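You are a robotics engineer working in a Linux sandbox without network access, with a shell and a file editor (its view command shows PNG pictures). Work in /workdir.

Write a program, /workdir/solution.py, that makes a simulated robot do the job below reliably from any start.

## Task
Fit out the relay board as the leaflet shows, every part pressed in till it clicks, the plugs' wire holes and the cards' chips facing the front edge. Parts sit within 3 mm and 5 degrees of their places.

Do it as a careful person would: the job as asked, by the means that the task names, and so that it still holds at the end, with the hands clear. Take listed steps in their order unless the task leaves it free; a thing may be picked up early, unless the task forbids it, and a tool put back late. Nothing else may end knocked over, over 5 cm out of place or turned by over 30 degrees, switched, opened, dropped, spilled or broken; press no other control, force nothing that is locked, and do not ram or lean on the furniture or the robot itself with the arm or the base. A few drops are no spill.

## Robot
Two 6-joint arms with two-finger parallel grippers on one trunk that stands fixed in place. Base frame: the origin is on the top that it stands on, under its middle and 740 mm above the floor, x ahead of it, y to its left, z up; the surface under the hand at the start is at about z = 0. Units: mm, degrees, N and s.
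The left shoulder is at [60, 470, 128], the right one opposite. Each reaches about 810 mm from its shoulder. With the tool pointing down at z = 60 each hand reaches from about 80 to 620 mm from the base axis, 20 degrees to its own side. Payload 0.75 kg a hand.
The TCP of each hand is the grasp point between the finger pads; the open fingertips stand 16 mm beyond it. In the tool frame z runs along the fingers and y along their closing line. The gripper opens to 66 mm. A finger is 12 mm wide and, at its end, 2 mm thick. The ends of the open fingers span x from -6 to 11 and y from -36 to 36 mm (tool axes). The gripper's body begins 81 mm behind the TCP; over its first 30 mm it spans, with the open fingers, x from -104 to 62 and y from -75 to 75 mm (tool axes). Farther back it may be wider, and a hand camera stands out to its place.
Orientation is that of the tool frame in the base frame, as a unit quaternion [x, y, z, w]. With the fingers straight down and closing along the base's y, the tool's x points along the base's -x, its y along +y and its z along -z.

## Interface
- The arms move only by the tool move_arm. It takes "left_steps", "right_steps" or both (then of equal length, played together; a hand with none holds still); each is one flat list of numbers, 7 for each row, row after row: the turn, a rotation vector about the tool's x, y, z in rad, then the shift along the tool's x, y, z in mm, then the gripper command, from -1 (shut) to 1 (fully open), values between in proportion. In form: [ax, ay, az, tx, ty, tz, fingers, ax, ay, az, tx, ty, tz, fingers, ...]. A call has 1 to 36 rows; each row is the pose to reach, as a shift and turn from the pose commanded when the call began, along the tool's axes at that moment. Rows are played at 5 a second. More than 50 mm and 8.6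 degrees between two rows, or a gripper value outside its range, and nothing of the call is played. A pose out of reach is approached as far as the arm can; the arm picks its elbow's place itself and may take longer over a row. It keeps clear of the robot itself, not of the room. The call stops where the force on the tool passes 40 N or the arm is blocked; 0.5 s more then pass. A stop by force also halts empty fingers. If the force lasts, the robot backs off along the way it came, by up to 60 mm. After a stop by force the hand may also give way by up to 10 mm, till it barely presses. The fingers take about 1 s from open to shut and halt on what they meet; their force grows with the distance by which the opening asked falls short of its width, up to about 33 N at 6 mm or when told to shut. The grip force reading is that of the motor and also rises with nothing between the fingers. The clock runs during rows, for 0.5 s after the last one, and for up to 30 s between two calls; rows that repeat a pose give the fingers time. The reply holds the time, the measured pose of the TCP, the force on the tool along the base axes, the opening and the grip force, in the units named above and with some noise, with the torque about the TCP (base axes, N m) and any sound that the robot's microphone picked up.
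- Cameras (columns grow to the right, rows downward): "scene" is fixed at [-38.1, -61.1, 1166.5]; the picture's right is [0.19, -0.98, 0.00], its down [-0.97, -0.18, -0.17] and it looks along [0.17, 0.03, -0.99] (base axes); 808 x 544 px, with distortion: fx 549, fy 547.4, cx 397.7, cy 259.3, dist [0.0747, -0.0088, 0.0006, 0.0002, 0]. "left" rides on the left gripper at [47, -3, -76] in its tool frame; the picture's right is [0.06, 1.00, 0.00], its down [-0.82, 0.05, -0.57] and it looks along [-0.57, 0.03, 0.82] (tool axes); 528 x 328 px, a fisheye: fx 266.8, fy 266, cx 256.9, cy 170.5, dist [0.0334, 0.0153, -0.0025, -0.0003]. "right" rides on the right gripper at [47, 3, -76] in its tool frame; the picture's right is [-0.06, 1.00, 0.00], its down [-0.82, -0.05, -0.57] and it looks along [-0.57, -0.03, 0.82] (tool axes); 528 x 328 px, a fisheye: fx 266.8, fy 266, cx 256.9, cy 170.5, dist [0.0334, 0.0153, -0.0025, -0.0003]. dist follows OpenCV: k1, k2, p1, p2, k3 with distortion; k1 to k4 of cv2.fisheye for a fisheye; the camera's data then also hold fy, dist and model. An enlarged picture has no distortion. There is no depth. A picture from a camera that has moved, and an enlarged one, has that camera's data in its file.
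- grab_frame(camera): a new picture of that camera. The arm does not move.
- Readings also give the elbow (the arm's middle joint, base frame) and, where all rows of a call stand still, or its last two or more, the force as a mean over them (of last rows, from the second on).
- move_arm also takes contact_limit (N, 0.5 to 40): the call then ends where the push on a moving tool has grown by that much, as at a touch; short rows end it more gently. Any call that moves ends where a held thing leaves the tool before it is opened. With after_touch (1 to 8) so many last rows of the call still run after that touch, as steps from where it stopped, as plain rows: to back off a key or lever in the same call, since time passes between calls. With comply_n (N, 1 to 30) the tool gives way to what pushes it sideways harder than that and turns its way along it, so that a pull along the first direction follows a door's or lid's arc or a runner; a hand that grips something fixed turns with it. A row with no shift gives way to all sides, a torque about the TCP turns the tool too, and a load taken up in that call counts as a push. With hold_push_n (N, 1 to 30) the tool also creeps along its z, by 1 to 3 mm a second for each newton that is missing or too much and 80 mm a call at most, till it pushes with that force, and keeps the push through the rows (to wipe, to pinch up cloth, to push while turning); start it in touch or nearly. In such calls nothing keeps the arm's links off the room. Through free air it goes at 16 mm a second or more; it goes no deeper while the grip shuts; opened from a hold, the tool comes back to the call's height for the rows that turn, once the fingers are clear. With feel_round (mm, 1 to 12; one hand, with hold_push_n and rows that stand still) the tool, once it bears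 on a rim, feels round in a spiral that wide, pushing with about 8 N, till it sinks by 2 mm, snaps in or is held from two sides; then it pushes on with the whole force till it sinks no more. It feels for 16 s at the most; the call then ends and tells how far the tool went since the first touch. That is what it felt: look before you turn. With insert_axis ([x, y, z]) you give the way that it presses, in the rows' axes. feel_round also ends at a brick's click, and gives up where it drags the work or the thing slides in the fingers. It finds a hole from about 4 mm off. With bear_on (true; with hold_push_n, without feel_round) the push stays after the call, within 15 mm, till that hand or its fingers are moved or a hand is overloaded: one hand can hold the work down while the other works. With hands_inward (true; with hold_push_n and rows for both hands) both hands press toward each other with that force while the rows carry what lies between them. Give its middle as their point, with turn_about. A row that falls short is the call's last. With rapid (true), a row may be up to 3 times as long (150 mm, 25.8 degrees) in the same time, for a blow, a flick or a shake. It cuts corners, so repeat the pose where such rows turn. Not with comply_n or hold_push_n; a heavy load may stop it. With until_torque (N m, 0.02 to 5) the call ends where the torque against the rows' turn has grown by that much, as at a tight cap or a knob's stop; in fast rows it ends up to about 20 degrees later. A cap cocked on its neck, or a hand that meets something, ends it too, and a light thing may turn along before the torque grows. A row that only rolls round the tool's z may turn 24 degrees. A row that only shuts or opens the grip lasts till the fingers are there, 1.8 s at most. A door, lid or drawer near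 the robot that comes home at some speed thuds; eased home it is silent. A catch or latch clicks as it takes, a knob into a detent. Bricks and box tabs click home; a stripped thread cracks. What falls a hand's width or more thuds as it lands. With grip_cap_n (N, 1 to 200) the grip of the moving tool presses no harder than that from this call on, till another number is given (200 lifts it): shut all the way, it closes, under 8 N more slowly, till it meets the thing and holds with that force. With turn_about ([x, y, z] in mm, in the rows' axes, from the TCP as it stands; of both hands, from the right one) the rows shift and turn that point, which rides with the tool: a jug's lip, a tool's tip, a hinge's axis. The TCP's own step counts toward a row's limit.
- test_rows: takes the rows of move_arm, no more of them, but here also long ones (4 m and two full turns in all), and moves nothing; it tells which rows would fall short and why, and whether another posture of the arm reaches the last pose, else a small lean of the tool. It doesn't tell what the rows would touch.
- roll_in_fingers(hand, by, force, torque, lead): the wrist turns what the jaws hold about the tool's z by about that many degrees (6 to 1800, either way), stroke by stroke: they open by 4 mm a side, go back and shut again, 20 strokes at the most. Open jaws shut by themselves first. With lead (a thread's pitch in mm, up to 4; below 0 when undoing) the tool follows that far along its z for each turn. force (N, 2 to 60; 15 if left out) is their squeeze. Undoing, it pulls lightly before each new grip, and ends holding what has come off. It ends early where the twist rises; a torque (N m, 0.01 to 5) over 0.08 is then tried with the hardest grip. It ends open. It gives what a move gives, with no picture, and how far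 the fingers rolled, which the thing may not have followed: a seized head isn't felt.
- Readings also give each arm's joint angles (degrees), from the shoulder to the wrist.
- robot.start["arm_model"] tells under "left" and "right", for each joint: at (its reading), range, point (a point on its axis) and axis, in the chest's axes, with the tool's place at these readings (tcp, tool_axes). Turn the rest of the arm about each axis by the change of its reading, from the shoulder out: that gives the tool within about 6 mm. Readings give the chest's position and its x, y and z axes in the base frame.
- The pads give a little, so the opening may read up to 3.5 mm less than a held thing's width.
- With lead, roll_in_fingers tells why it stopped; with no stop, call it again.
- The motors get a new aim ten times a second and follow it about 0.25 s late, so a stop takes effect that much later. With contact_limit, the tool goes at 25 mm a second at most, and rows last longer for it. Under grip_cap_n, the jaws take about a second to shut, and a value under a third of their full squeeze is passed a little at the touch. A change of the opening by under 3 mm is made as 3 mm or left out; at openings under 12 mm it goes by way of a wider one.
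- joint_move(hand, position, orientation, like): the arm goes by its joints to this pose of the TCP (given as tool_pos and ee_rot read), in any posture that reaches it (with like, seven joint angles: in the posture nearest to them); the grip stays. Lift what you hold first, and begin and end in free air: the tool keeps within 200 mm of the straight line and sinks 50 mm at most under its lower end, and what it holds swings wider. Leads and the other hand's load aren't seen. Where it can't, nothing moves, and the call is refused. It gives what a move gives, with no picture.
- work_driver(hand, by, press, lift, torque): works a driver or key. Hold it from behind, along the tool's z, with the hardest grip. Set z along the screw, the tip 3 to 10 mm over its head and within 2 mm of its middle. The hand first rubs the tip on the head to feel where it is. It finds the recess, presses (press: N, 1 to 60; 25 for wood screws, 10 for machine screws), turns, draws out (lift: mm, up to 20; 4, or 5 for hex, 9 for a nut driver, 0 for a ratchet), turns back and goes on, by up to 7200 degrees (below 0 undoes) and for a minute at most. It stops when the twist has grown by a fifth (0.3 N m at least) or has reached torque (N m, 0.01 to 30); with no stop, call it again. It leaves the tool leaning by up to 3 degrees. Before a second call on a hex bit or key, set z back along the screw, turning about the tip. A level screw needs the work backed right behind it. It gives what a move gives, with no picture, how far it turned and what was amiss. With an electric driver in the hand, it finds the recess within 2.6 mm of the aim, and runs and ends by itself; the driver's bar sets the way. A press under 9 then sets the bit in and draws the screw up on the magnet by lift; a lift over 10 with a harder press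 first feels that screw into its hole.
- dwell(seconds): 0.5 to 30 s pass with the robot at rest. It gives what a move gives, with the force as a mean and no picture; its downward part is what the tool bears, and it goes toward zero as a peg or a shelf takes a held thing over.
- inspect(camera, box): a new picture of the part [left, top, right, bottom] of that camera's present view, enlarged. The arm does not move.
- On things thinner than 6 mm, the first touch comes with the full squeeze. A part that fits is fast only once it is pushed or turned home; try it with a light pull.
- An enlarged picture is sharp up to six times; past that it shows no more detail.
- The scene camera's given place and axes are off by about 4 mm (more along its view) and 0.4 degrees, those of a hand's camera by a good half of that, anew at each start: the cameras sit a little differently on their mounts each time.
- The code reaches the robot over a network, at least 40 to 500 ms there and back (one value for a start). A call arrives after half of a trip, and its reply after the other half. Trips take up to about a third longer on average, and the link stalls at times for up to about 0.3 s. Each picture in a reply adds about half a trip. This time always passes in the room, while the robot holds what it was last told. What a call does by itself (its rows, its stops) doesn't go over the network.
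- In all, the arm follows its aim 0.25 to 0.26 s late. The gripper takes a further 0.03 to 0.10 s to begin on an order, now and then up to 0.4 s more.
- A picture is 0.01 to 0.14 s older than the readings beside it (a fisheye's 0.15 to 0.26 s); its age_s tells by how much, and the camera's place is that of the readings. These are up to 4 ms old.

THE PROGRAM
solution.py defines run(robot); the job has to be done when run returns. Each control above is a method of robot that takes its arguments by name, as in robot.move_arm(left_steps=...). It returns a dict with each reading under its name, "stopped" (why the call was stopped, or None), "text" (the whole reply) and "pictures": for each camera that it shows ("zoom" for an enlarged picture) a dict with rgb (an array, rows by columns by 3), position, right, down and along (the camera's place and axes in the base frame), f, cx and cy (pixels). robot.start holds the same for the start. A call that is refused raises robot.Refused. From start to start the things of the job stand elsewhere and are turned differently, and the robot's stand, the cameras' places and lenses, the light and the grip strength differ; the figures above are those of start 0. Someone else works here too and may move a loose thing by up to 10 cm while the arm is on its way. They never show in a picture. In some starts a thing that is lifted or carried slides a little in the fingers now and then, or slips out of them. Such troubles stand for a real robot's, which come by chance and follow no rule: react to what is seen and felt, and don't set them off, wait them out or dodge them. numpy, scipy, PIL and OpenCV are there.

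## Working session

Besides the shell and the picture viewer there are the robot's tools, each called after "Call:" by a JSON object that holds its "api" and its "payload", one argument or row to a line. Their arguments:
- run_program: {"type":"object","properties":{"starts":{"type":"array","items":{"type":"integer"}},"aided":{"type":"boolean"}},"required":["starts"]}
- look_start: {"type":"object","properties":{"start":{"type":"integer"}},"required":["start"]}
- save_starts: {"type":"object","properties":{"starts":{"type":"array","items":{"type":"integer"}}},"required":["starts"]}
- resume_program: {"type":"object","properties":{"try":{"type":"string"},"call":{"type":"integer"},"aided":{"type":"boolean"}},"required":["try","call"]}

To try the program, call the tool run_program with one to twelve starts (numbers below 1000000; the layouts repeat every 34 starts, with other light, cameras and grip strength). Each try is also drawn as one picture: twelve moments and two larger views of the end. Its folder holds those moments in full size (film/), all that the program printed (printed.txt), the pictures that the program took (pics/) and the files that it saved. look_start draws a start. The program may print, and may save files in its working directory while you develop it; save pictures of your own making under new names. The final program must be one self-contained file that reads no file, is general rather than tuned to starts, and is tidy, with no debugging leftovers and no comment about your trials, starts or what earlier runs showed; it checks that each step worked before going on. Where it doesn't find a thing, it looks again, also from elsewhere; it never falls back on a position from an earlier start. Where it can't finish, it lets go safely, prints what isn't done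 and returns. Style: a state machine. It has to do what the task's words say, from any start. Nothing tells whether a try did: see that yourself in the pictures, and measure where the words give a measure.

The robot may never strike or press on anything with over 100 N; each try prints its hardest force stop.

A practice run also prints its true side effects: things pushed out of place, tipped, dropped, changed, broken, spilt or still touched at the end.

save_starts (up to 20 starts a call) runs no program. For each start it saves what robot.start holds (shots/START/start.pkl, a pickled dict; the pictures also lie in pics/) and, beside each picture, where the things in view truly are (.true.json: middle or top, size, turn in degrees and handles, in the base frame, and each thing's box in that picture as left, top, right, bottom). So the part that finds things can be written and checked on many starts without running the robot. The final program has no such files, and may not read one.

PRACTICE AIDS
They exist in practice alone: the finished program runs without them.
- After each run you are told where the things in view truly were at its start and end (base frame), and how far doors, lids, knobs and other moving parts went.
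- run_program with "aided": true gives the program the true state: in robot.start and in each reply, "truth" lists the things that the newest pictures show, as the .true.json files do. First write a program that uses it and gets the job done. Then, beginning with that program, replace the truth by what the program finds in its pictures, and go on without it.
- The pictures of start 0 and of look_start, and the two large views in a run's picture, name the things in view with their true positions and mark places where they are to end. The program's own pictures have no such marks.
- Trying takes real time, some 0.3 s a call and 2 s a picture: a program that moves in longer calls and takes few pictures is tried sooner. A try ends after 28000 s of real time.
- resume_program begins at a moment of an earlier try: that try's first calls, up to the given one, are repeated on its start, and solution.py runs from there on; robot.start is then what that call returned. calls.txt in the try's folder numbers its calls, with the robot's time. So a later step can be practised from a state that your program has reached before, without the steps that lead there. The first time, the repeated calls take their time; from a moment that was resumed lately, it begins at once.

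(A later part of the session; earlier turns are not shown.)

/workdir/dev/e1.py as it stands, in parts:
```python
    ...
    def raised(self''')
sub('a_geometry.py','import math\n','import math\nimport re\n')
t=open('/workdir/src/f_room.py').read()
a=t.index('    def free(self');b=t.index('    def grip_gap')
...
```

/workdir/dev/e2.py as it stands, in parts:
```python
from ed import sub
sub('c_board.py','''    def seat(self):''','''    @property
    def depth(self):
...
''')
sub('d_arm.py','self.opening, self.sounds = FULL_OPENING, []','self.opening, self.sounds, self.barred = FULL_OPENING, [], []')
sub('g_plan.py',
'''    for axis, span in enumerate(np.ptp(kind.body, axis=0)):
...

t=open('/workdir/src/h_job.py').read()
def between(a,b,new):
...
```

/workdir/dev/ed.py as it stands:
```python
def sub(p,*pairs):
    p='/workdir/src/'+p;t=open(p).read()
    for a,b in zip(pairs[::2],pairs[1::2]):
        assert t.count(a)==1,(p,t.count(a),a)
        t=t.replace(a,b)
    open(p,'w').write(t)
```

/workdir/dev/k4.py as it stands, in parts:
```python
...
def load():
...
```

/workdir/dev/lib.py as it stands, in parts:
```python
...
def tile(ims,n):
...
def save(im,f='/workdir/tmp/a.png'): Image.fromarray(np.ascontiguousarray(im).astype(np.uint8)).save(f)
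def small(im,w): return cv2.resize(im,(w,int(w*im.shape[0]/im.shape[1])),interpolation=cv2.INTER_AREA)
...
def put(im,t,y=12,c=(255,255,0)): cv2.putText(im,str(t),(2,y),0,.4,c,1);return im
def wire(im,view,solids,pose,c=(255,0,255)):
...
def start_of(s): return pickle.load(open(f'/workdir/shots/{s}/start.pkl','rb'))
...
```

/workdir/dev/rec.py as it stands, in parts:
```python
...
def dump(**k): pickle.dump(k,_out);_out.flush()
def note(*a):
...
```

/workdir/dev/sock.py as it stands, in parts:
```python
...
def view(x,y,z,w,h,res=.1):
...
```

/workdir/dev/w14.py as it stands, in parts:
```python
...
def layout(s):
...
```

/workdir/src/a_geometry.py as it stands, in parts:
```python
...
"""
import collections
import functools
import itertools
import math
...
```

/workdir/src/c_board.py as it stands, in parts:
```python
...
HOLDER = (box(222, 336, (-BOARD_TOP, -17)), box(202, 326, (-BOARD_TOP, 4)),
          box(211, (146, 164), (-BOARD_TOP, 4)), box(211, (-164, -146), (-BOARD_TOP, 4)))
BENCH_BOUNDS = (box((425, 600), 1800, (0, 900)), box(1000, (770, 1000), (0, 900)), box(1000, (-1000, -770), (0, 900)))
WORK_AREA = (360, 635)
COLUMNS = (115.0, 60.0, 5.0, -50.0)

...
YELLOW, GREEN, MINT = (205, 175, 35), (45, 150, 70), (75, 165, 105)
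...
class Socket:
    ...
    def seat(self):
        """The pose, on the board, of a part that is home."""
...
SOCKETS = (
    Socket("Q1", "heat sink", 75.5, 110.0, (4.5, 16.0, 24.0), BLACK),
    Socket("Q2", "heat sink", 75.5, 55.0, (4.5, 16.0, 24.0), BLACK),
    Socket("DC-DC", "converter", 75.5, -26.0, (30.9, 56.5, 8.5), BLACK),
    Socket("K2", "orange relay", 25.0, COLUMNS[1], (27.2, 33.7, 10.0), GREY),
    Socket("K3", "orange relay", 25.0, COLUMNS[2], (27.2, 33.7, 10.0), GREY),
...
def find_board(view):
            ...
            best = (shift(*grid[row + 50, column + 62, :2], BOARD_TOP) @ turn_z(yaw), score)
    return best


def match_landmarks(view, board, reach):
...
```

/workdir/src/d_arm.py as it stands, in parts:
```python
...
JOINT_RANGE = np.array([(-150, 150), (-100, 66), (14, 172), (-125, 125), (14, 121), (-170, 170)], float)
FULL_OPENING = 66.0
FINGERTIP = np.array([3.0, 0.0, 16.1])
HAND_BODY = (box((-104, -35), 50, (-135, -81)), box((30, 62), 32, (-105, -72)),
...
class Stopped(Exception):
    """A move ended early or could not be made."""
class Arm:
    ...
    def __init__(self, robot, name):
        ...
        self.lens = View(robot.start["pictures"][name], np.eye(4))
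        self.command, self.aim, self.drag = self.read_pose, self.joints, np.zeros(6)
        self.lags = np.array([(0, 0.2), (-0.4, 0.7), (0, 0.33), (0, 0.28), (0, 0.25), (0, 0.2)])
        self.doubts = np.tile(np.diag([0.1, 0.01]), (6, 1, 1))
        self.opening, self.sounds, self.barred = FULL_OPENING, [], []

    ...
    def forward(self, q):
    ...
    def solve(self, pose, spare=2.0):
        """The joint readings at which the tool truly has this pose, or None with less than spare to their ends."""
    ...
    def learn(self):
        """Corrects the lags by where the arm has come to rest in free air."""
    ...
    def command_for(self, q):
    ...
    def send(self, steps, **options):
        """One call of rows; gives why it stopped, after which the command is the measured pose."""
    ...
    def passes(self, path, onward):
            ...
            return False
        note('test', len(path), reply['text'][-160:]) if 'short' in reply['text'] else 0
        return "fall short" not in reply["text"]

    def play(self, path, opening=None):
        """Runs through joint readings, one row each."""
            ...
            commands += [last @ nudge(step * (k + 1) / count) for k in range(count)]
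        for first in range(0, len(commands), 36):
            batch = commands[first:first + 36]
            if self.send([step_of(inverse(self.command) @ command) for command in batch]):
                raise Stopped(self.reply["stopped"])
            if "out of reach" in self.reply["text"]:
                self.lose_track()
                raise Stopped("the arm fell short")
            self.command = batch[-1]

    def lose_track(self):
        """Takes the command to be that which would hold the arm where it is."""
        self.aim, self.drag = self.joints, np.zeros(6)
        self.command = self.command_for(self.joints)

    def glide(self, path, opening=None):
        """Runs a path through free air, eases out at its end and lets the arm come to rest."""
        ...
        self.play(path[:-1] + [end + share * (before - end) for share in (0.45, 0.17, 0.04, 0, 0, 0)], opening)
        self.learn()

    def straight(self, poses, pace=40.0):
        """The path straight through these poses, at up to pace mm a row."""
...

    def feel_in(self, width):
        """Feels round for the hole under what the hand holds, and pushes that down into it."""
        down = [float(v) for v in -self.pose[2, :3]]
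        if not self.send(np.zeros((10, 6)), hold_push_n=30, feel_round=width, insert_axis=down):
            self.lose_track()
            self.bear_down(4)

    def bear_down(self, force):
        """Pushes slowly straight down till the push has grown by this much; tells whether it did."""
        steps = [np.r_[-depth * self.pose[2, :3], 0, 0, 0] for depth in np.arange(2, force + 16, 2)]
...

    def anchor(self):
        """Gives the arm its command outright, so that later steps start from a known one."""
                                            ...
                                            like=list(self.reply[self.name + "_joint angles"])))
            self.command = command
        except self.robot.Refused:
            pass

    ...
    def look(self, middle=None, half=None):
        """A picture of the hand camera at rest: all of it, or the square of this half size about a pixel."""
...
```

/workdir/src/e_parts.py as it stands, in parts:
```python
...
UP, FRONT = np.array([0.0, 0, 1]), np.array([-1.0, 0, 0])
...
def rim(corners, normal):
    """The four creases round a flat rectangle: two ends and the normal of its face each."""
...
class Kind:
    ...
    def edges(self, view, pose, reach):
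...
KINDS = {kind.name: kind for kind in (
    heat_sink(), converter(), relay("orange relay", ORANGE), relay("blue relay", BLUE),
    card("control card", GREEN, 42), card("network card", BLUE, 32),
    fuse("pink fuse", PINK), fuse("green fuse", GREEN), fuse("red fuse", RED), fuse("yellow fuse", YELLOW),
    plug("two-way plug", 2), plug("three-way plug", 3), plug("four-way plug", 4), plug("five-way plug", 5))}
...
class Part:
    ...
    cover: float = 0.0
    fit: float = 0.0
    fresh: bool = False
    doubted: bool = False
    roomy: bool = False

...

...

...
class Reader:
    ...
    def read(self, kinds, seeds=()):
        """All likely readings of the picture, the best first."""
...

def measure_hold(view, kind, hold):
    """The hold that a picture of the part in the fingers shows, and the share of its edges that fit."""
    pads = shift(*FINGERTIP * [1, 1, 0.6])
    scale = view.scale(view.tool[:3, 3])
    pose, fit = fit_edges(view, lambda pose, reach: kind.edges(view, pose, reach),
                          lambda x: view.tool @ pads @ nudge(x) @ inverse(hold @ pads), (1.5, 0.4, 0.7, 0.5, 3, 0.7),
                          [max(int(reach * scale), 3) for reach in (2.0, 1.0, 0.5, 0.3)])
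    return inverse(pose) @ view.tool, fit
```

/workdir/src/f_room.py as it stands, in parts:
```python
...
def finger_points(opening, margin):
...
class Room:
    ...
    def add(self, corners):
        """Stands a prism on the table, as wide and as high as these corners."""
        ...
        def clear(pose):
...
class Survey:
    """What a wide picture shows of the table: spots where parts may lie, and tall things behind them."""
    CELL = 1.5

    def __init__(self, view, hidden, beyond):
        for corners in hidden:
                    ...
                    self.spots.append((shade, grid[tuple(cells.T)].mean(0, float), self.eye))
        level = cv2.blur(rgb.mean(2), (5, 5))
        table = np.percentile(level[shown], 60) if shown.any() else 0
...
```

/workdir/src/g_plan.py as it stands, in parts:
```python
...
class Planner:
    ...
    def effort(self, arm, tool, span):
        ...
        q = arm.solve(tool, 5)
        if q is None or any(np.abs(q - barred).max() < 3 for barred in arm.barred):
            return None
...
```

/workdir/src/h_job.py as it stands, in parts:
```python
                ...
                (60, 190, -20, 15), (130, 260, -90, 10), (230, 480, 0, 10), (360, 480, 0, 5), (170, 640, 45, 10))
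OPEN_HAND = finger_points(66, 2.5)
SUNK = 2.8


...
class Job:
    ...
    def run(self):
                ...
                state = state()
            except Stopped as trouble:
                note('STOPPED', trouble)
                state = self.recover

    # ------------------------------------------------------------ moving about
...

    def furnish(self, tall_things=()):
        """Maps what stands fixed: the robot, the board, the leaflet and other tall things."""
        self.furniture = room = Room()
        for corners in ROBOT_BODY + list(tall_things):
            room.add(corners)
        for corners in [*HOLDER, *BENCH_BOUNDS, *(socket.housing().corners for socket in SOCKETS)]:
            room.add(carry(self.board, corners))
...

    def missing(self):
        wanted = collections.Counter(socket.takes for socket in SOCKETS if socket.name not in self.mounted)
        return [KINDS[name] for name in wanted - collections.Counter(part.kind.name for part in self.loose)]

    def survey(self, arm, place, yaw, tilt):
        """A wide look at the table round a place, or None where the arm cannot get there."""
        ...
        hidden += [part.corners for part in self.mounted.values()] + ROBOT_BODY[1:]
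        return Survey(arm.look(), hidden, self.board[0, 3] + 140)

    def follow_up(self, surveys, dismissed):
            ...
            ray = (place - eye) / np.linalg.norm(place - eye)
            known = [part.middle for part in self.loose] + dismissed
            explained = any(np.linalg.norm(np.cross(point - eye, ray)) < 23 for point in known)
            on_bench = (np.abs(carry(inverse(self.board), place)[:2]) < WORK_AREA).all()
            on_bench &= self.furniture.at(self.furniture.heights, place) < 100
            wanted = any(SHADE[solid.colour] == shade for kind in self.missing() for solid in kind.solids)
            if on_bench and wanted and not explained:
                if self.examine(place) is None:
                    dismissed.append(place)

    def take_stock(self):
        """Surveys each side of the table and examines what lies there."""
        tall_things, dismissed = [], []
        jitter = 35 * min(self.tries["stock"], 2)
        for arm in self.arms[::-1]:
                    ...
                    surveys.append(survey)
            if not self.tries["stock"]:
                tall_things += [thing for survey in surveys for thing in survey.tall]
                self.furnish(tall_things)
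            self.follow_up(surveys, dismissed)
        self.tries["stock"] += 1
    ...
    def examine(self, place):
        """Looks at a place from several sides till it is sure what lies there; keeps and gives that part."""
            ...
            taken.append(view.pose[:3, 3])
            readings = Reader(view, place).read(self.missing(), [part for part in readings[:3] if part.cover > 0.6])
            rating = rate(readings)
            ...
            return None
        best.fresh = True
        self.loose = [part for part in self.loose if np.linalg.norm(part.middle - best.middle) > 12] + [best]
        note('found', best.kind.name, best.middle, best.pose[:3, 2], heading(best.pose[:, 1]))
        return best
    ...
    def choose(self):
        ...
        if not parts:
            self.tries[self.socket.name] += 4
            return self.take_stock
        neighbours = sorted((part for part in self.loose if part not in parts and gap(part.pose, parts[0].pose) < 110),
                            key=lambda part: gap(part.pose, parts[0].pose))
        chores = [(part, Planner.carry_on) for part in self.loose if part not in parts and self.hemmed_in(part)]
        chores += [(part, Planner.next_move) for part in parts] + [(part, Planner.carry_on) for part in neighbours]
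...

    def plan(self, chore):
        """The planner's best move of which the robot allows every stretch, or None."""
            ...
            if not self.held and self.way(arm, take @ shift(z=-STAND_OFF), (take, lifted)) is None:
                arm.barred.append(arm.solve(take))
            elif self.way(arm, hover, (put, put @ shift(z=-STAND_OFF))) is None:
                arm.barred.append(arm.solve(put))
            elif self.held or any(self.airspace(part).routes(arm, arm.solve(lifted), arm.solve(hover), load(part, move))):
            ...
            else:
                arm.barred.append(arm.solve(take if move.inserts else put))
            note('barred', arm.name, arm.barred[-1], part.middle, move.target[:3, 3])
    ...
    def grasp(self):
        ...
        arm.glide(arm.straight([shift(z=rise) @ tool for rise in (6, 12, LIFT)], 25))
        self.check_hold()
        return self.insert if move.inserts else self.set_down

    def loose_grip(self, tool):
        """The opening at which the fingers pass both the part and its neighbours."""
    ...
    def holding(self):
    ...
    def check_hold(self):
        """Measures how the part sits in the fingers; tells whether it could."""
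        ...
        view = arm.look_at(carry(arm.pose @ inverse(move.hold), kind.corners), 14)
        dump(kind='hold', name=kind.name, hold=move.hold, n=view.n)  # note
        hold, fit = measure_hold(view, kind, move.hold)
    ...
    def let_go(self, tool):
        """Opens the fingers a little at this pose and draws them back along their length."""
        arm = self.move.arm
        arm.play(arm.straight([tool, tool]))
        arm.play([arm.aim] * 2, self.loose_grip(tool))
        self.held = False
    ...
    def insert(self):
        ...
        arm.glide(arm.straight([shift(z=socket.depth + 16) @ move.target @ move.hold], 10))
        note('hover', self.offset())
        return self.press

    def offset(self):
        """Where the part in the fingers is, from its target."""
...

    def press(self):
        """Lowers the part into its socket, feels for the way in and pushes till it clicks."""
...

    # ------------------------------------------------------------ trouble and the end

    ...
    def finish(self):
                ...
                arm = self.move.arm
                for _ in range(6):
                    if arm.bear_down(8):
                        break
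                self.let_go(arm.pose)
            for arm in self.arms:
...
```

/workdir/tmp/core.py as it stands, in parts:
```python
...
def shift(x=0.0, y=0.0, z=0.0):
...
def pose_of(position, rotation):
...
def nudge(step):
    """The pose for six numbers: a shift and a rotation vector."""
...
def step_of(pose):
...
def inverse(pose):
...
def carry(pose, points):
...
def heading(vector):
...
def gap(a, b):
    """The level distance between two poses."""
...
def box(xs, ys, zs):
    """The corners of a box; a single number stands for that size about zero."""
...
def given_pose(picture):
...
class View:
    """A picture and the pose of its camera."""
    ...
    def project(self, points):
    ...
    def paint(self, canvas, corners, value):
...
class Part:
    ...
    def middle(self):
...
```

View /workdir/tmp/a.png

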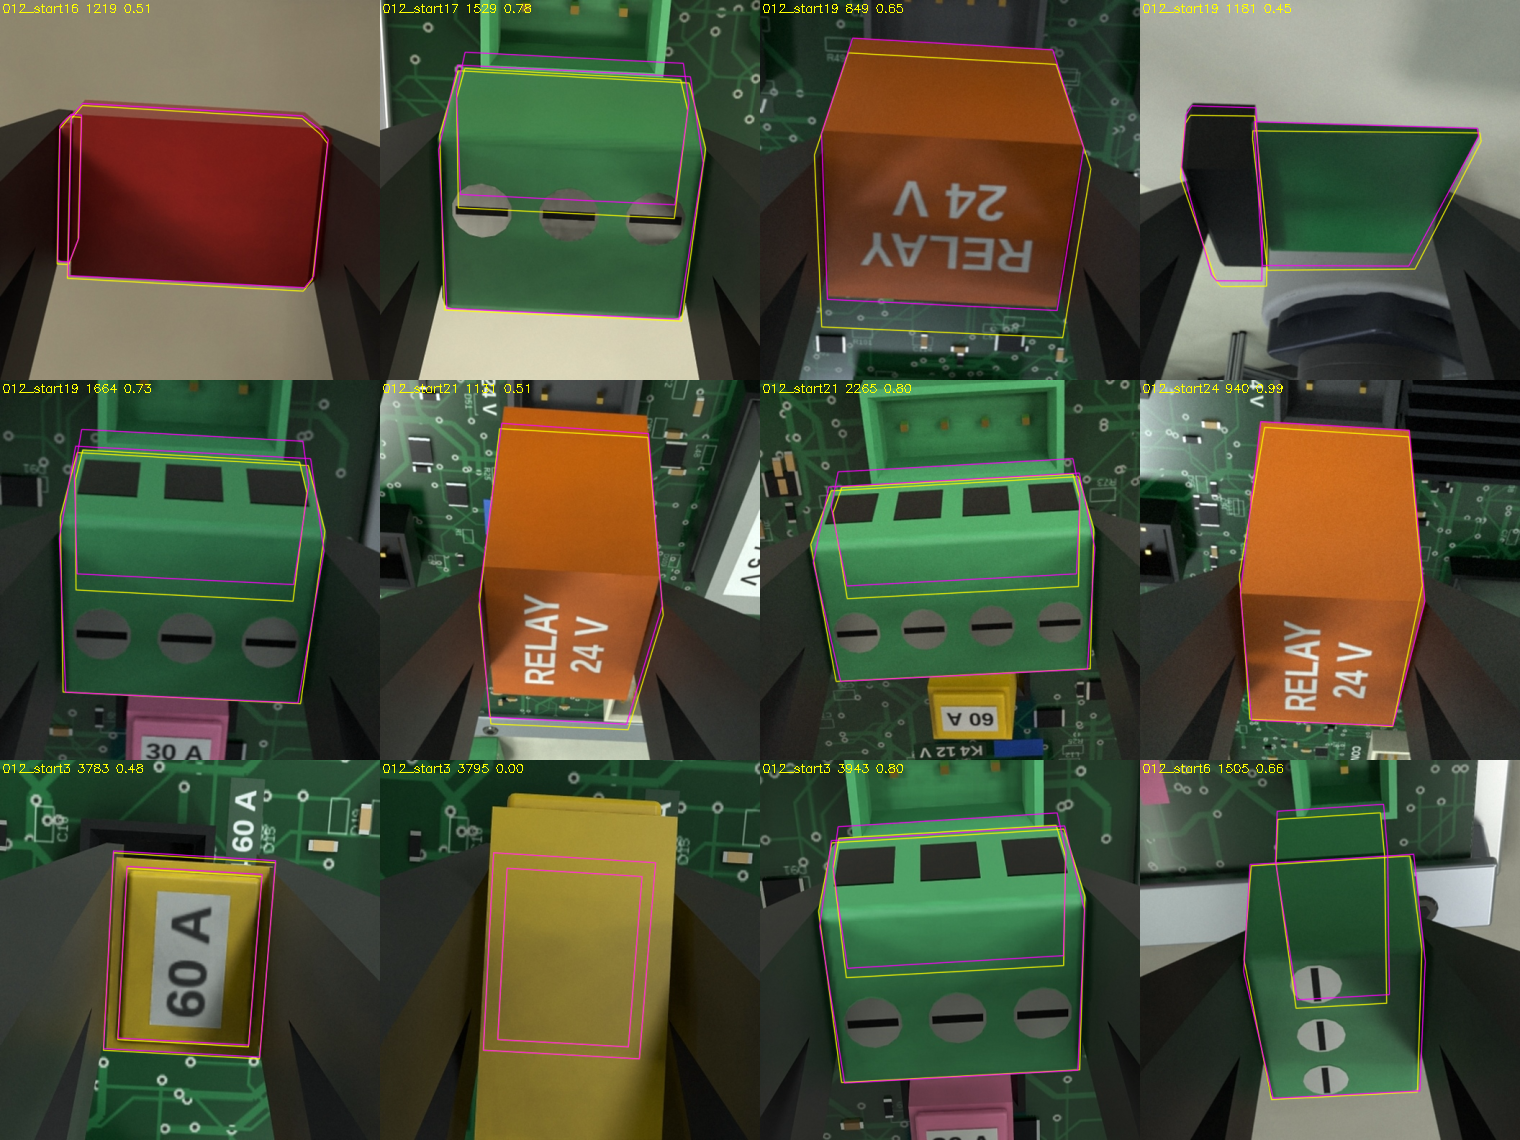

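```bash
cd /workdir/dev; python - <<'E'
from ed import sub
t=open('/workdir/src/e_parts.py').read()
i=t.index('def measure_hold')
t=t[:i]+'''def measure_hold(view, kind, hold):
    """The hold that a picture of the part in the fingers shows, and the share of its edges that fit.

    The hold may be as it was thought to be, a little off, or the part may have slid along the fingers."""
    pads = shift(*FINGERTIP * [1, 1, 0.6])
    scale = view.scale(view.tool[:3, 3])

    def attempt(slide, reaches):
        return fit_edges(view, lambda pose, reach: kind.edges(view, pose, reach),
                         lambda x: view.tool @ pads @ shift(z=slide) @ nudge(x) @ inverse(hold @ pads),
                         (1.5, 0.4, 0.7, 0.5, 3, 0.7), [max(int(reach * scale), 3) for reach in reaches])

    pose, fit = attempt(0, (0.5, 0.3))
    bar = fit + 0.12
    for slide in (0, 3, 6, 9, -3, -7):
        if bar < 1:
            other, other_fit = attempt(slide, (2.0, 1.0, 0.5, 0.3))
            if other_fit > bar:
                pose, fit, bar = other, other_fit, other_fit + 0.08
    return inverse(pose) @ view.tool, fit
'''
open('/workdir/src/e_parts.py','w').write(t)
E
cat > k5.py <<'E'
from k4 import *
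ims=[];t0=time.process_time();prev=None;D=[];F=collections.defaultdict(list)
for v,k,h in load():
    second=prev is not None and prev[0]==v.d and v.n-prev[1]<9 and prev[2] is k
    if second:h=prev[3]
    g,fit=measure_hold(v,k,h);prev=(v.d,v.n,k,g)
    foot=carry(g@np.eye(4),[0,0,0]);d=step_of(inverse(g)@h@shift(*FINGERTIP))[:3]-FINGERTIP;r=step_of(inverse(g)@h)[3:]
    F[k.name.split()[-1],second].append(fit)
    if second:D.append(np.r_[d,r])
    if fit<0.6 or second and (abs(d).max()>1.0 or abs(r).max()>2.5):
        print(v.d,v.n,k.name,second,round(fit,2),d,r)
        im=wire(v.rgb.copy(),v,k.solids,v.tool@inverse(h),(255,255,0));im=wire(im,v,k.solids,v.tool@inverse(g));ims.append(put(small(im,250),f'{v.d[4:]} {v.n} {fit:.2f}'))
print(time.process_time()-t0,np.percentile(np.abs(D),[50,90],axis=0))
for k in sorted(F):print(k,len(F[k]),np.percentile(F[k],[0,10,50]))
save(tile(ims[:30],6))
E
python k5.py
```

```text
012_start1 2120 five-way plug True 0.89 [-0.01 -0.02  0.51] [-0.2   2.73 -0.04]
012_start17 434 heat sink True 0.73 [ 0.17 -0.    1.25] [-0.05  1.82 -0.01]
012_start17 441 heat sink True 0.89 [ 0.2   0.05 -2.99] [-0.66  1.73  0.07]
012_start17 712 blue relay True 0.99 [ 0.02 -0.04  2.89] [ 0.02  0.12 -0.06]
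012_start17 1089 control card True 0.98 [-0.55  0.    3.55] [ 0.13  1.92 -0.16]
012_start17 1164 control card True 1.0 [ 0.43 -0.03  5.21] [ 0.49 -0.92 -0.25]
012_start17 1436 yellow fuse True 0.97 [ 0.03 -0.03  2.13] [0.18 0.46 0.06]
012_start17 1598 five-way plug True 0.97 [1.17 0.01 1.93] [-0.16  2.23 -0.19]
012_start19 849 orange relay True 1.0 [ 0.03 -0.04  6.16] [-0.08  0.06  0.11]
012_start19 1157 blue relay True 1.0 [ 0.27 -0.02  2.12] [-0.04  1.3  -0.04]
012_start19 1181 control card True 0.85 [ 1.56 -0.01  3.05] [-2.    3.82  0.62]
012_start19 1664 three-way plug True 0.83 [0.34 0.08 0.08] [-0.34  3.5  -0.39]
012_start21 488 heat sink True 1.0 [-0.03  0.01  1.95] [-0.14 -0.1  -0.04]
012_start21 1131 orange relay True 0.99 [2.2  0.06 5.06] [-0.5  -1.07  0.12]
012_start21 1733 red fuse True 1.0 [ 0.84 -0.04  1.86] [ 0.2  -0.66 -0.33]
012_start21 2265 four-way plug True 0.8 [ 0.25 -0.02  0.62] [0.33 9.87 0.23]
012_start24 1231 pink fuse True 1.0 [ 2.07  0.4  -3.95] [-0.03  2.54  0.  ]
012_start24 1555 five-way plug True 0.84 [0.09 0.02 0.12] [0.71 3.12 0.57]
012_start3 944 blue relay True 1.0 [-0.01  0.02  4.11] [-0.33 -1.73 -0.04]
012_start3 3783 yellow fuse True 1.0 [ 0.15 -0.01  0.84] [ 0.05  3.79 -0.08]
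012_start3 3795 yellow fuse False 0.49 [ 2.74 -0.31  6.2 ] [ 0.04 -0.72 -0.42]
012_start3 3808 yellow fuse False 0.49 [ 2.79 -0.2   6.21] [ 0.03 -0.73 -0.28]
012_start3 3821 yellow fuse False 0.49 [ 2.82 -0.12  6.21] [ 0.04 -0.75 -0.31]
012_start3 3826 yellow fuse True 0.47 [-0.07  0.02 -0.  ] [-0.01 -0.01  0.07]
012_start3 3943 three-way plug True 0.8 [0.02 0.04 0.43] [-0.21  6.1  -0.22]
012_start3 4093 two-way plug True 0.77 [ 0.61 -0.07  0.54] [0.3  8.61 0.31]
012_start6 1131 blue relay True 0.97 [-0.13 -0.    1.37] [0.18 0.96 0.12]
012_start6 1322 green fuse True 0.99 [0.9  0.03 1.02] [ 0.04  1.28 -0.07]
012_start6 1505 three-way plug True 0.69 [0.09 0.02 0.01] [-0.4   5.57 -0.06]
12.929358643 [[0.05 0.02 0.09 0.06 0.08 0.04]
 [0.21 0.05 0.41 0.28 1.04 0.12]]
('card', False) 35 [0.79 0.85 0.98]
('card', True) 35 [0.77 0.83 0.98]
('converter', False) 13 [0.76 0.82 0.9 ]
('converter', True) 11 [0.86 0.9  0.94]
('fuse', False) 88 [0.49 0.88 1.  ]
('fuse', True) 85 [0.47 0.96 0.99]
('plug', False) 59 [0.74 0.86 0.98]
('plug', True) 53 [0.65 0.81 0.94]
('relay', False) 70 [0.77 0.99 1.  ]
('relay', True) 59 [0.88 0.97 1.  ]
('sink', False) 47 [0.69 0.86 0.95]
('sink', True) 47 [0.6  0.8  0.92]
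```

View /workdir/tmp/a.png

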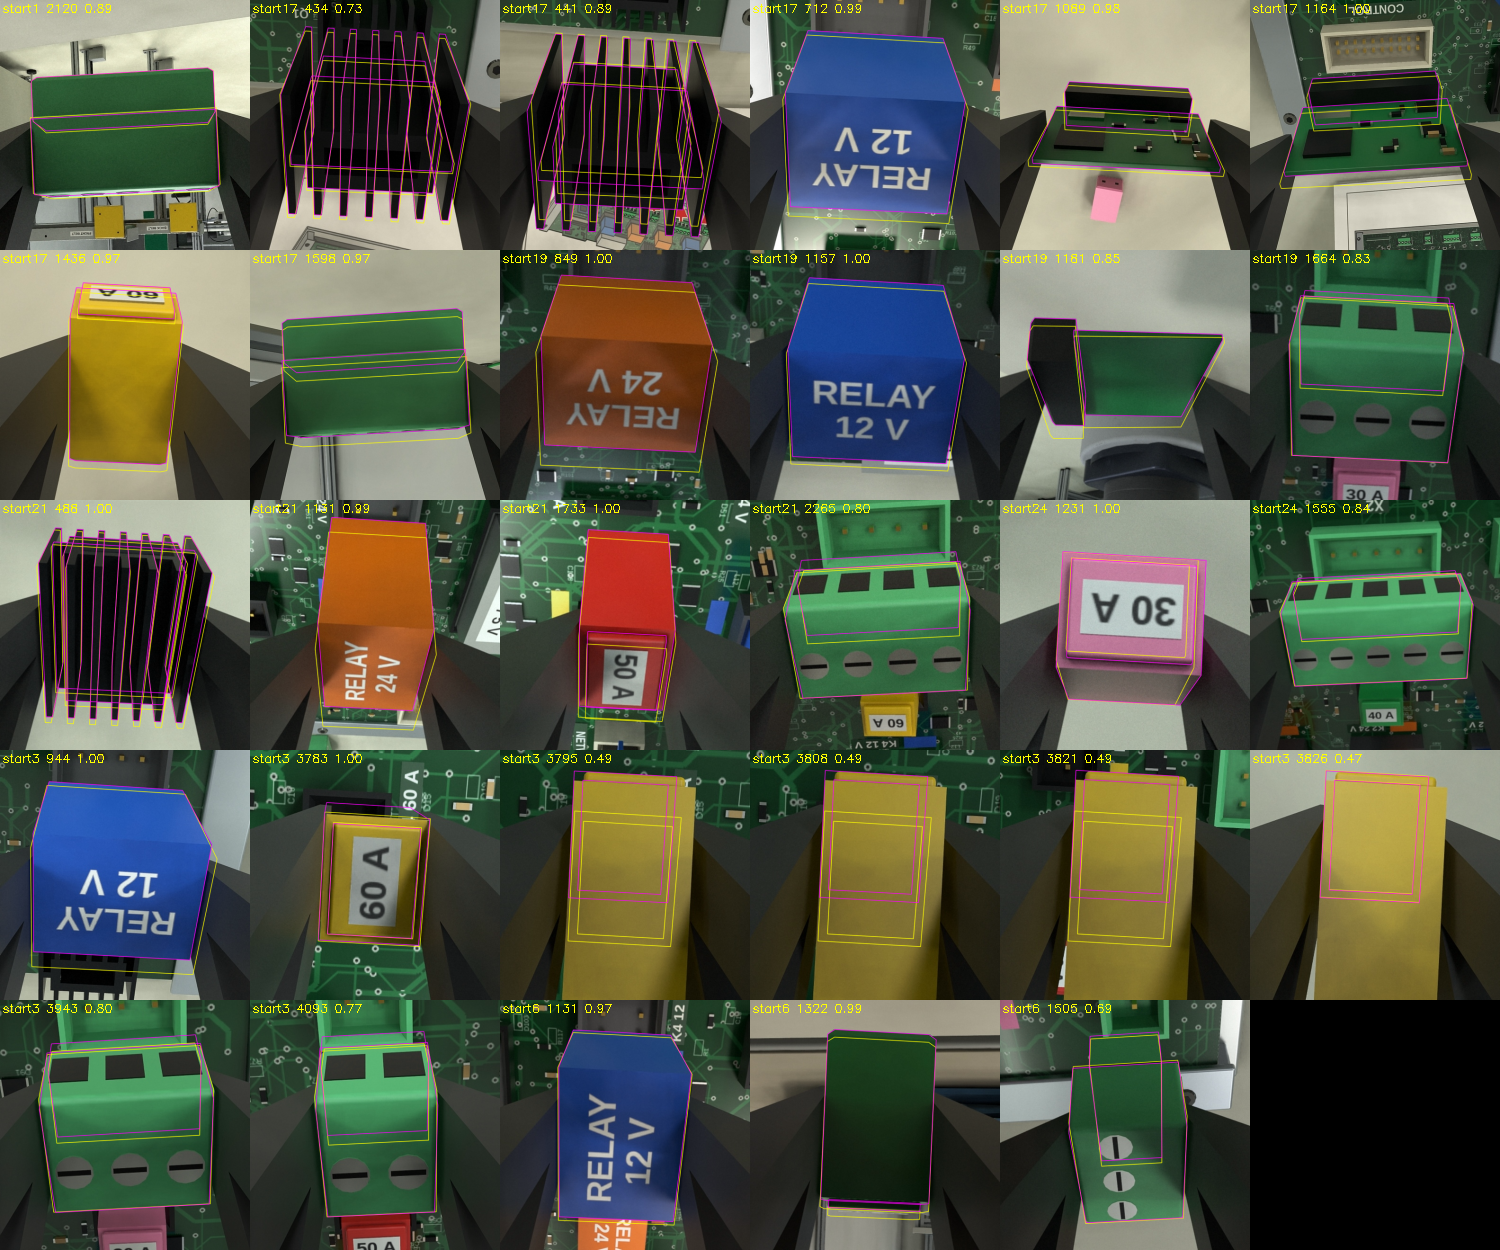

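```bash
cd /workdir/dev; python - <<'E'
from ed import sub
def cut(p,a,b,new=''):
    p='/workdir/src/'+p;t=open(p).read();assert t.count(a)==1,(a,t.count(a));i=t.index(a);j=t.index(b,i) if b else len(t)
    open(p,'w').write(t[:i]+new+t[j:])
open('ed.py','a').write('''
def cut(p,a,b,new=''):
    p='/workdir/src/'+p;t=open(p).read();assert t.count(a)==1,(a,t.count(a));i=t.index(a);j=t.index(b,i) if b else len(t)
    open(p,'w').write(t[:i]+new+t[j:])
''')
sub('d_arm.py',
'FULL_OPENING = 66.0\n','STIFFNESS = np.array([1.15, 5.0, 5.0, 1.2, 2.0, 0.3])  # N m for each degree that a joint is held off its command\nFULL_OPENING = 66.0\n',
'self.opening, self.sounds, self.barred = FULL_OPENING, [], []','self.opening, self.sounds, self.barred, self.anchored = FULL_OPENING, [], [], False',
'''            self.command, self.aim, self.drag = self.read_pose, self.joints, np.zeros(6)
        return self.reply["stopped"]''','''            self.lose_track()
            self.command = self.read_pose
        return self.reply["stopped"]''',
'''        for first in range(0, len(commands), 36):
            batch = commands[first:first + 36]
            if self.send([step_of(inverse(self.command) @ command) for command in batch]):
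                raise Stopped(self.reply["stopped"])
''','''        while commands:
            steps = (step_of(inverse(self.command) @ command) for command in commands[:36])
            steps = list(itertools.takewhile(lambda step: np.linalg.norm(step[3:]) < 170, steps))
            if self.send(steps):
                raise Stopped(self.reply["stopped"])
''',
'            self.command = batch[-1]\n','            self.command, commands = commands[len(steps) - 1], commands[len(steps):]\n',
'''        self.aim, self.drag = self.joints, np.zeros(6)
        self.command = self.command_for(self.joints)
''','''        self.aim, self.drag, self.anchored = self.joints, np.zeros(6), False
        self.command = self.command_for(self.joints)

    def relax(self):
        """Ends any push or pull, leaving the hand where it is."""
        self.aim, self.drag = self.joints, np.zeros(6)
        self.play([self.joints] * 2)

    def lean(self, pose, point, force):
        """Holds the tool at a pose while a point of it pushes straight down with this force."""
        q = self.solve(pose, -5)
        if q is None:
            raise Stopped("out of reach")
        heights = np.array([carry(self.forward(q + turn), point)[2] for turn in (np.zeros(6), *np.eye(6) * 0.01)])
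        levers = (heights[0] - heights[1:]) / math.radians(0.01) / 1000
        self.play([q + force * levers / STIFFNESS] * 4)
''',
'''        self.learn()

''','''        if self.anchored:
            self.learn()

''',
'''            self.command = command
        except''','''            self.command, self.anchored = command, True
        except''',
'''        note('test', len(path), reply['text'][-160:]) if 'short' in reply['text'] else 0
''','''        note('test', len(path), reply['text'][-160:]) if 'short' in reply['text'] else 0  # note
''')
cut('d_arm.py','    def feel_in','    def anchor','''    def feel_in(self, width):
        """Feels round for the hole under what the hand holds; tells whether that came to an end."""
        down = [float(v) for v in -self.pose[2, :3]]
        if self.send(np.zeros((10, 6)), hold_push_n=11, feel_round=width, insert_axis=down):
            return True
        self.lose_track()
        return False

''')
sub('c_board.py','''BENCH_BOUNDS = (box((425, 600), 1800, (0, 900)), box(1000, (770, 1000), (0, 900)), box(1000, (-1000, -770), (0, 900)))
''','''BENCH_BOUNDS = (box((425, 600), 1800, (0, 900)), box(1000, (770, 1000), (0, 900)), box(1000, (-1000, -770), (0, 900)))
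BIN = box((172, 440), (405, 600), (0, 108))
''')
cut('f_room.py','        level = cv2.blur(rgb.mean(2), (5, 5))',None)
sub('f_room.py','"""What a wide picture shows of the table: spots where parts may lie, and tall things behind them."""','"""The spots where a wide picture of the table shows that parts may lie."""',
'def __init__(self, view, hidden, beyond):','def __init__(self, view, hidden):')
sub('e_parts.py','''    fit: float = 0.0
    fresh''','''    fit: float = 0.0
    rating: float = 0.0
    fresh''')
sub('g_plan.py','np.abs(q - barred).max() < 3','np.abs(q - barred).max() < 4')
sub('h_job.py',
'''OPEN_HAND = finger_points(66, 2.5)
SUNK = 2.8
''','''OPEN_HAND = finger_points(66, 2.5)
HARDEST_PUSH = 35.0
''',
'''            except Stopped as trouble:
                note('STOPPED', trouble)
                state = self.recover
''','''            except (Stopped, self.robot.Refused):
                note('STOPPED', traceback.format_exc().split('\\n')[-2])
                if state in (self.approach, self.grasp) and not self.held:
                    self.bar(self.move.arm, self.part.pose @ self.move.hold)
                state = self.recover
''',
'''    def furnish(self, tall_things=()):
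        """Maps what stands fixed: the robot, the board, the leaflet and other tall things."""''','''    def furnish(self):
        """Maps what stands fixed: the robot, the bench's walls and bin, the board and the leaflet."""''',
'ROBOT_BODY + list(tall_things)','ROBOT_BODY',
'[*HOLDER, *BENCH_BOUNDS, ','[*HOLDER, *BENCH_BOUNDS, BIN, ',
'''    def missing(self):
        wanted = collections.Counter(socket.takes for socket in SOCKETS if socket.name not in self.mounted)
        return [KINDS[name] for name in wanted - collections.Counter(part.kind.name for part in self.loose)]
''','''    def wanted(self):
        """How many parts of each kind are still to be fitted."""
        return collections.Counter(KINDS[socket.takes] for socket in SOCKETS if socket.name not in self.mounted)

    def missing(self):
        return self.wanted() - collections.Counter(part.kind for part in self.loose)
''',
'Survey(arm.look(), hidden, self.board[0, 3] + 140)','Survey(arm.look(), hidden)',
'''            known = [part.middle for part in self.loose] + dismissed
            explained = any(np.linalg.norm(np.cross(point - eye, ray)) < 23 for point in known)
''','''            known = [(part.middle, 0.6 * part.kind.size.max()) for part in self.loose] + [(point, 0) for point in dismissed]
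            explained = any(np.linalg.norm(np.cross(point - eye, ray)) < max(size, 23) for point, size in known)
''',
'''            if on_bench and wanted and not explained:
                if self.examine(place) is None:
                    dismissed.append(place)
''','''            if on_bench and wanted and not explained:
                self.examine(place)
                dismissed.append(place)
''',
'        tall_things, dismissed = [], []\n','        dismissed = []\n',
'''            if not self.tries["stock"]:
                tall_things += [thing for survey in surveys for thing in survey.tall]
                self.furnish(tall_things)
''','',
'read(self.missing(), [part','read(self.wanted(), [part',
'''        best.fresh = True
        self.loose = [part for part in self.loose if np.linalg.norm(part.middle - best.middle) > 12] + [best]
''','''        best.fresh, best.rating = True, best_rating
        self.loose = [part for part in self.loose if np.linalg.norm(part.middle - best.middle) > 12] + [best]
        alike = [part for part in self.loose if part.kind is best.kind]
        if len(alike) > self.wanted()[best.kind]:
            self.loose.remove(min(alike, key=lambda part: (part.rating, part is best, gap(part.pose, best.pose))))
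''',
'''        return best

    def search''','''        return best if best in self.loose else None

    def search''',
'''        neighbours = sorted(''','''        parts = [part for part in parts if gap(part.pose, seat) < 5] or parts
        neighbours = sorted(''',
'''        self.tries[self.socket.name] += 4
        self.loose.remove(parts[0])
''','''        self.tries[self.socket.name] += 4
        for arm in self.arms:
            arm.barred.clear()
        self.loose.remove(parts[0])
''',
'arm.barred.append(arm.solve(take))','self.bar(arm, take)',
'arm.barred.append(arm.solve(put))','self.bar(arm, put)',
'arm.barred.append(arm.solve(take if move.inserts else put))','self.bar(arm, take if move.inserts else put)',
'''    def plan(self, chore):''','''    def bar(self, arm, pose):
        """Keeps the planner from this pose of the tool."""
        q = arm.solve(pose)
        if q is not None:
            arm.barred.append(q)

    def plan(self, chore):''',
'''        dump(kind='hold', name=kind.name''','''        for socket in SOCKETS:
            if socket.colour == kind.solids[0].colour == MINT:
                extent = box(*np.add(socket.size[:2], 5), (0, 27 if socket.name in self.mounted else 12))
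                view.paint(view.blind, carry(self.board @ shift(socket.x, socket.y), extent), 1)
        dump(kind='hold', name=kind.name''',
'''        arm.play(arm.straight([tool, tool]))
        arm.play([arm.aim] * 2, self.loose_grip(tool))''','''        arm.relax()
        arm.play([arm.aim] * 2, self.loose_grip(tool))''',
'''        self.check_hold()
        v = arm.look((257, 125), 125)  # note
        dump(kind='hover', socket=socket.name, hold=move.hold, target=move.target, n=v.n, mounted={k: p.pose for k, p in self.mounted.items()})  # note
''','''        if not self.check_hold():
            raise Stopped("the part has moved in the fingers")
''')
cut('h_job.py','    def press(self):','    # ------------------------------------------------------------ trouble','''    def bear(self, force):
        """Pushes the part on down from where it is, keeping it upright; gives its height over its seat."""
        move = self.move
        x, y, height = self.offset()[:3]
        lower = min(height, max(height - 3, 1.5))
        move.arm.lean(move.target @ shift(x, y, lower) @ move.hold, inverse(move.hold)[:3, 3], force)
        note('press bear', force, self.offset(), move.arm.reply[move.arm.name + '_contact_force'], move.arm.width)
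        return self.offset()[2]

    def push_home(self):
        """Pushes ever harder till the part clicks; gives its height from before the fingers could slide on it."""
        arm, force = self.move.arm, 7
        height = sure_height = self.offset()[2]
        while not arm.latched and max(force, arm.push) <= HARDEST_PUSH and height > -5:
            before, height = height, self.bear(force)
            sure_height = height if force < 20 else sure_height
            force += 4 * (height > before - 1)
        return sure_height

    def enter(self):
        """Lowers the part into the mouth of its socket, and feels for that if it meets the rim."""
        move, arm, mouth = self.move, self.move.arm, self.socket.depth - 3
        arm.sounds.clear()
        arm.play(arm.straight([shift(z=mouth) @ move.target @ move.hold], 4))
        self.bear(0)
        for _ in range(2):
            if not arm.latched and self.offset()[2] > mouth:
                if not arm.feel_in(3 + move.misses):
                    return self.withdraw
                note('press feel', self.offset(), arm.reply[arm.name + '_contact_force'], arm.width)
        return self.press if arm.latched or self.offset()[2] <= mouth else self.withdraw

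    def press(self):
        """Pushes the part home; if it is well in but will not click, the fingertips are to finish that."""
        height = self.push_home()
        return self.release if self.move.arm.latched or height < 4 else self.withdraw

    def withdraw(self):
        """The part has not gone in: lifts it out, for another try or for a new hold."""
        move, arm = self.move, self.move.arm
        x, y, height = self.offset()[:3]
        arm.play(arm.straight([move.target @ shift(x, y, max(height, 0) + rise) @ move.hold for rise in (4, 12, 24, 45)], 12))
        arm.anchor()
        move.misses += 1
        if move.misses > 2:
            raise Stopped("the part does not go into its socket")
        return self.insert

    def release(self):
        """Leaves the part in its socket."""
        part, move, arm = self.part, self.move, self.move.arm
        part.pose, part.fresh, part.doubted = move.target, True, True
        self.let_go(shift(z=self.offset()[2]) @ move.target @ move.hold)
        arm.anchor()
        return self.confirm if arm.latched else self.poke

    def poke(self):
        """Presses with the fingertips on top of a part that stands in its socket but has not clicked."""
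        move, arm = self.move, self.move.arm
        corner = FINGERTIP + [np.clip(-40 * move.hold[2, 0], -5, 5), 0, 0]
        move.hold = pose_of(UP * self.part.kind.size[2], move.hold[:3, :3]) @ shift(*-corner)
        above = [shift(z=height) @ move.target @ move.hold for height in (40, 16, 3)]
        arm.glide(arm.straight(above[:1], 10), max(move.span - 13, 0))
        arm.glide(arm.straight(above[1:2], 10))
        arm.play(arm.straight(above[2:], 4))
        self.push_home()
        arm.play(arm.straight(above[::-1], 12))
        return self.confirm if arm.latched else self.choose

    def confirm(self):
        """The part has clicked and has not been heard to come loose again: it counts as fitted."""
        self.loose.remove(self.part)
        self.mounted[self.socket.name] = self.part
        note('MOUNTED', self.socket.name)
        dump(kind='truth', name=self.socket.name, truth=self.move.arm.look((257, 125), 60) and _state.get('truth')) if _state.get('truth') else 0  # note
        return self.choose

''')
sub('h_job.py','''        note('hover', self.offset())
        return self.press
''','''        note('hover', self.offset())
        return self.enter
''',
'''                for _ in range(6):
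                    if arm.bear_down(8):
                        break
''','''                arm.send([np.r_[-depth * arm.pose[2, :3], 0, 0, 0] for depth in range(10, 361, 10)], contact_limit=12)
''')
E
sed -n '/def recover/,$p' ../src/h_job.py
```

```text
    def recover(self):
        """Gets the hand clear after a stop; puts down what it still holds, or looks for what it lost."""
        self.tries["recover"] += 1
        if self.tries["recover"] > 30:
            return self.finish
        if self.held and not self.holding():
            self.held, self.part.pose = False, self.move.arm.pose @ inverse(self.move.hold)
        for arm in self.arms:
            if arm not in self.parked:
                if not self.held and arm.opening == 0:
                    arm.play([arm.aim] * 2, max(arm.width, self.move.span) + 8)
                goal = arm.raised(arm.aim, min(arm.pose[2, 3] + 60, 150))
                if goal is not None:
                    arm.glide(arm.line(arm.aim, goal, 10) or [arm.aim])
                arm.anchor()
        if self.move is None:
            return self.take_stock if all(arm.errors.any() for arm in self.arms) else self.locate
        if not self.held:
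            return self.search if self.part in self.loose else self.choose
        self.check_hold()
        self.part.pose = self.move.arm.pose @ inverse(self.move.hold)
        holding = replace(self.move, inserts=False, misses=0)
        move = self.plan(lambda planner: planner.carry_on([holding]))
        if move is None:
            return self.finish
        self.move = move
        return self.set_down

    def finish(self):
        """Puts down what a hand may still hold and takes both hands away."""
        if self.tries["finish"] < 3:
            self.tries["finish"] += 1
            if self.held:
                arm = self.move.arm
                arm.send([np.r_[-depth * arm.pose[2, :3], 0, 0, 0] for depth in range(10, 361, 10)], contact_limit=12)
                self.let_go(arm.pose)
            for arm in self.arms:
                self.park(arm)
        return None


def run(robot):
    robot = Rec(robot)  # note
    job = Job(robot)
    job.run()
    left = [socket.name for socket in SOCKETS if socket.name not in job.mounted]
    print("Not fitted: " + ", ".join(left) if left else "All parts are in.")
    print('cpu', round(time.process_time()), 'clock', _state['clock'], 'calls', _state['n'])  # note
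```

```bash
cd /workdir/dev; python - <<'E'
from ed import *
sub('h_job.py',
'''        dump(kind='truth', name=self.socket.name, truth=self.move.arm.look((257, 125), 60) and _state.get('truth')) if _state.get('truth') else 0  # note
''','',
'''        while not arm.latched and max(force, arm.push) <= HARDEST_PUSH and height > -5:
            before, height = height, self.bear(force)
            sure_height = height if force < 20 else sure_height
            force += 4 * (height > before - 1)
''','''        with contextlib.suppress(Stopped):
            while not arm.latched and max(force, arm.push) <= HARDEST_PUSH and height > -5:
                before, height = height, self.bear(force)
                sure_height = height if force < 20 else sure_height
                force += 4 * (height > before - 1)
''',
'''        if self.held and not self.holding():
            self.held, self.part.pose = False, self.move.arm.pose @ inverse(self.move.hold)
''','''        left_in_socket = False
        if self.held and not self.holding():
            self.held, self.part.pose = False, self.move.arm.pose @ inverse(self.move.hold)
            left_in_socket = self.move.inserts and np.linalg.norm(self.offset()[:3]) < self.socket.depth + 10
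''',
'''        if not self.held:
            return self.search if''','''        if left_in_socket:
            self.part.pose, self.part.fresh, self.part.doubted = self.move.target, True, True
            return self.choose
        if not self.held:
            return self.search if''')
sub('a_geometry.py','import collections\n','import collections\nimport contextlib\n')
E
cat > build.py <<'E'
import glob,sys,re
def core(upto='z'):
    return '\n\n'.join(open(f).read() for f in sorted(glob.glob('/workdir/src/*.py')) if f.split('/')[-1][0]<=upto)
def final():
    return '\n'.join(l for l in core().split('\n') if not (l.strip().startswith('note(') or l.endswith('# note')))
if __name__=='__main__':
    t=core() if sys.argv[1:] else final()
    for f in sys.argv[1:]: t+='\n\n'+open(f).read()
    compile(t,'s','exec')
    open('/workdir/solution.py','w').write(t)
E
python build.py; python -m pyflakes ../solution.py 2>&1 | head; (python w14.py $(seq 0 16) > ../tmp/o1.txt 2>&1 & python w14.py $(seq 17 33) > ../tmp/o2.txt 2>&1; wait); cat ../tmp/o1.txt ../tmp/o2.txt | cut -c1-200
```

```text
python3.13: No module named pyflakes
0 17s lL R8 L llL L L24 R R lL llL llL lL rrR24 R16 R rrR  [2, 0]
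1 18s llL R L lL lL llL16 R rR lL NONE llL llL8 llL rrR R R  [0, 0]
2 13s rrL R8 L L L lL8 R rR rL llL lL llL R24 rR8 R rrR  [0, 0]
3 9s lL R L8 lL24 L llR R rR lL lL llR16 lL24 R rR rlR8 R  [0, 0]
4 17s llL R L llL L lL8 rR R llL llL llL lL8 llL rR8 rR R  [0, 0]
5 11s llL8 R L8 llL24 L lR R R llL lR lL24 rrR R R R rR  [0, 0]
6 13s lL R llL lL L llL8 rR R llL llL llL lL8 R16 R R rR  [0, 0]
7 13s llL R L L16 L L24 rR R llL llL l*R8 llL24 R8 rR R R  [0, 0]
8 13s lL L16 L L L L R rR lL lL llL llL lL rrR16 R R  [0, 0]
9 17s llL R L lL8 L llL24 R R lL llL llR8 llL24 llL R R R8  [0, 0]
10 12s llL R L L L L16 R R llL llL lL lR R16 rR rR R  [0, 0]
11 13s lL R16 L L16 L lL8 R rrR llL lL lL llL R24 rrR R rR  [0, 0]
12 18s lL R24 L llL llL llL R R llL lL llL llL L16 rR24 R16 R  [0, 0]
13 14s llL L L L L lL R R llL NONE llL llL L24 rR24 rR16 R  [0, 0]
14 15s lL R L L L lL8 rrR R llL llL llL lL rR24 rR8 R R  [0, 0]
15 17s llL R L8 lL24 llL lR R R lL lL llR8 lL24 R rrR R R  [0, 0]
16 18s (control card)r*llL R L lL lL lL16 rR R lL llL llL lL8 rrR16 rrR R R  [0, 0]
17 18s llL R24 L lL L L llL8 R lL llL lL llL L rrR24 L16 R  [0, 0]
18 13s lL L L llL L lL llL8 R llL lL lL lL llL rR24 rR16 R  [0, 0]
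19 25s llL L16 L llL llL llL l*lL8 R lL lL lL llL lL rR24 llL R  [0, 0]
20 17s lL R lL llL llL lL16 R R llL lL llL llL8 R16 rR R rR  [0, 0]
21 12s rrR16 R L8 lL24 L lR rR R llL llL lL16 llL24 R24 rR R rR  [0, 0]
22 17s llL R L8 L24 L lR rrR R llL llL llL16 llL24 R rR rrR rR  [0, 0]
23 12s llL R L L L lL16 R R llL llL lL llL8 R16 rR R R8  [0, 0]
24 12s rL8 R L8 L24 L llR8 R R8 lL llL llL16 lL24 R rR R rR  [0, 0]
25 11s llL R16 L llL L llL R rR lL rR24 lL llL R24 R16 rR R  [0, 0]
26 13s llL R L L L llL8 rR R8 lL lL llL llL R16 rR llL R  [0, 0]
27 13s llL R L8 L24 L lR R rrR lL llL llL16 NONE R8 rR R R  [0, 0]
28 17s llL R L lL L L16 R R lL lL llL llL8 R24 rrR8 rrR R  [0, 0]
29 14s llR R L8 lL24 L lR R rrR lL lL lL16 llR16 R16 rrR rR R  [0, 0]
30 21s llL R L lL lL llL8 R R llL llL llL lL R16 rrR rrR rR  [0, 0]
31 8s lL8 R llL8 lL24 L lR R R lL lL lL16 lL24 rR rrR R R8  [0, 0]
32 19s lL R8 L llL llL llL16 R R lL llL llL llR R16 rR R R  [0, 0]
33 14s llL R L llL lL lL R R llL llL lL llL rR24 R24 R16 R  [0, 0]
```

```bash
cd /workdir/dev; cat > k6.py <<'E'
from w14 import *
ims=[]
for s in (1,13,27):
    job=layout(s);st=start_of(s);p=st['pictures']['scene'];v=View(p,given_pose(p))
    print(s,job.board[:2,3],round(heading(job.board[:,0])),[(q.kind.name,carry(inverse(job.board),q.middle).round(),q.pose[:3,2].round(1)) for q in job.loose if carry(inverse(job.board),q.middle)[0]>100 and q.middle[1]>job.board[1,3]])
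    im=gam(v.rgb.copy());im=cv2.resize(im,None,fx=3,fy=3,interpolation=cv2.INTER_CUBIC)
    B=carry(job.board,box((172,440),(405,600),(-24,108)))
    for c in (B[::2],B[1::2]):
        cv2.polylines(im,[cv2.convexHull((v.project(c)*3).astype(np.int32))],True,(255,0,255))
    u=(v.project(B.mean(0))*3).astype(int);x0=max(u[0]-230,0);y0=max(u[1]-220,0)
    ims.append(im[y0:y0+520,x0:x0+520])
save(tile(ims,3))
E
python k6.py
```

```text
1 [306. -12.] 0 [('green fuse', array([194., 371., -17.]), array([ 0.9, -0.3,  0. ])), ('yellow fuse', array([106., 302., -17.]), array([0.2, 1. , 0. ]))]
13 [303. 105.] 0 [('green fuse', array([181., 370., -17.]), array([0.9, 0.4, 0. ]))]
27 [306. -90.] 0 [('yellow fuse', array([175., 357., -17.]), array([-1. ,  0.2,  0. ]))]
```

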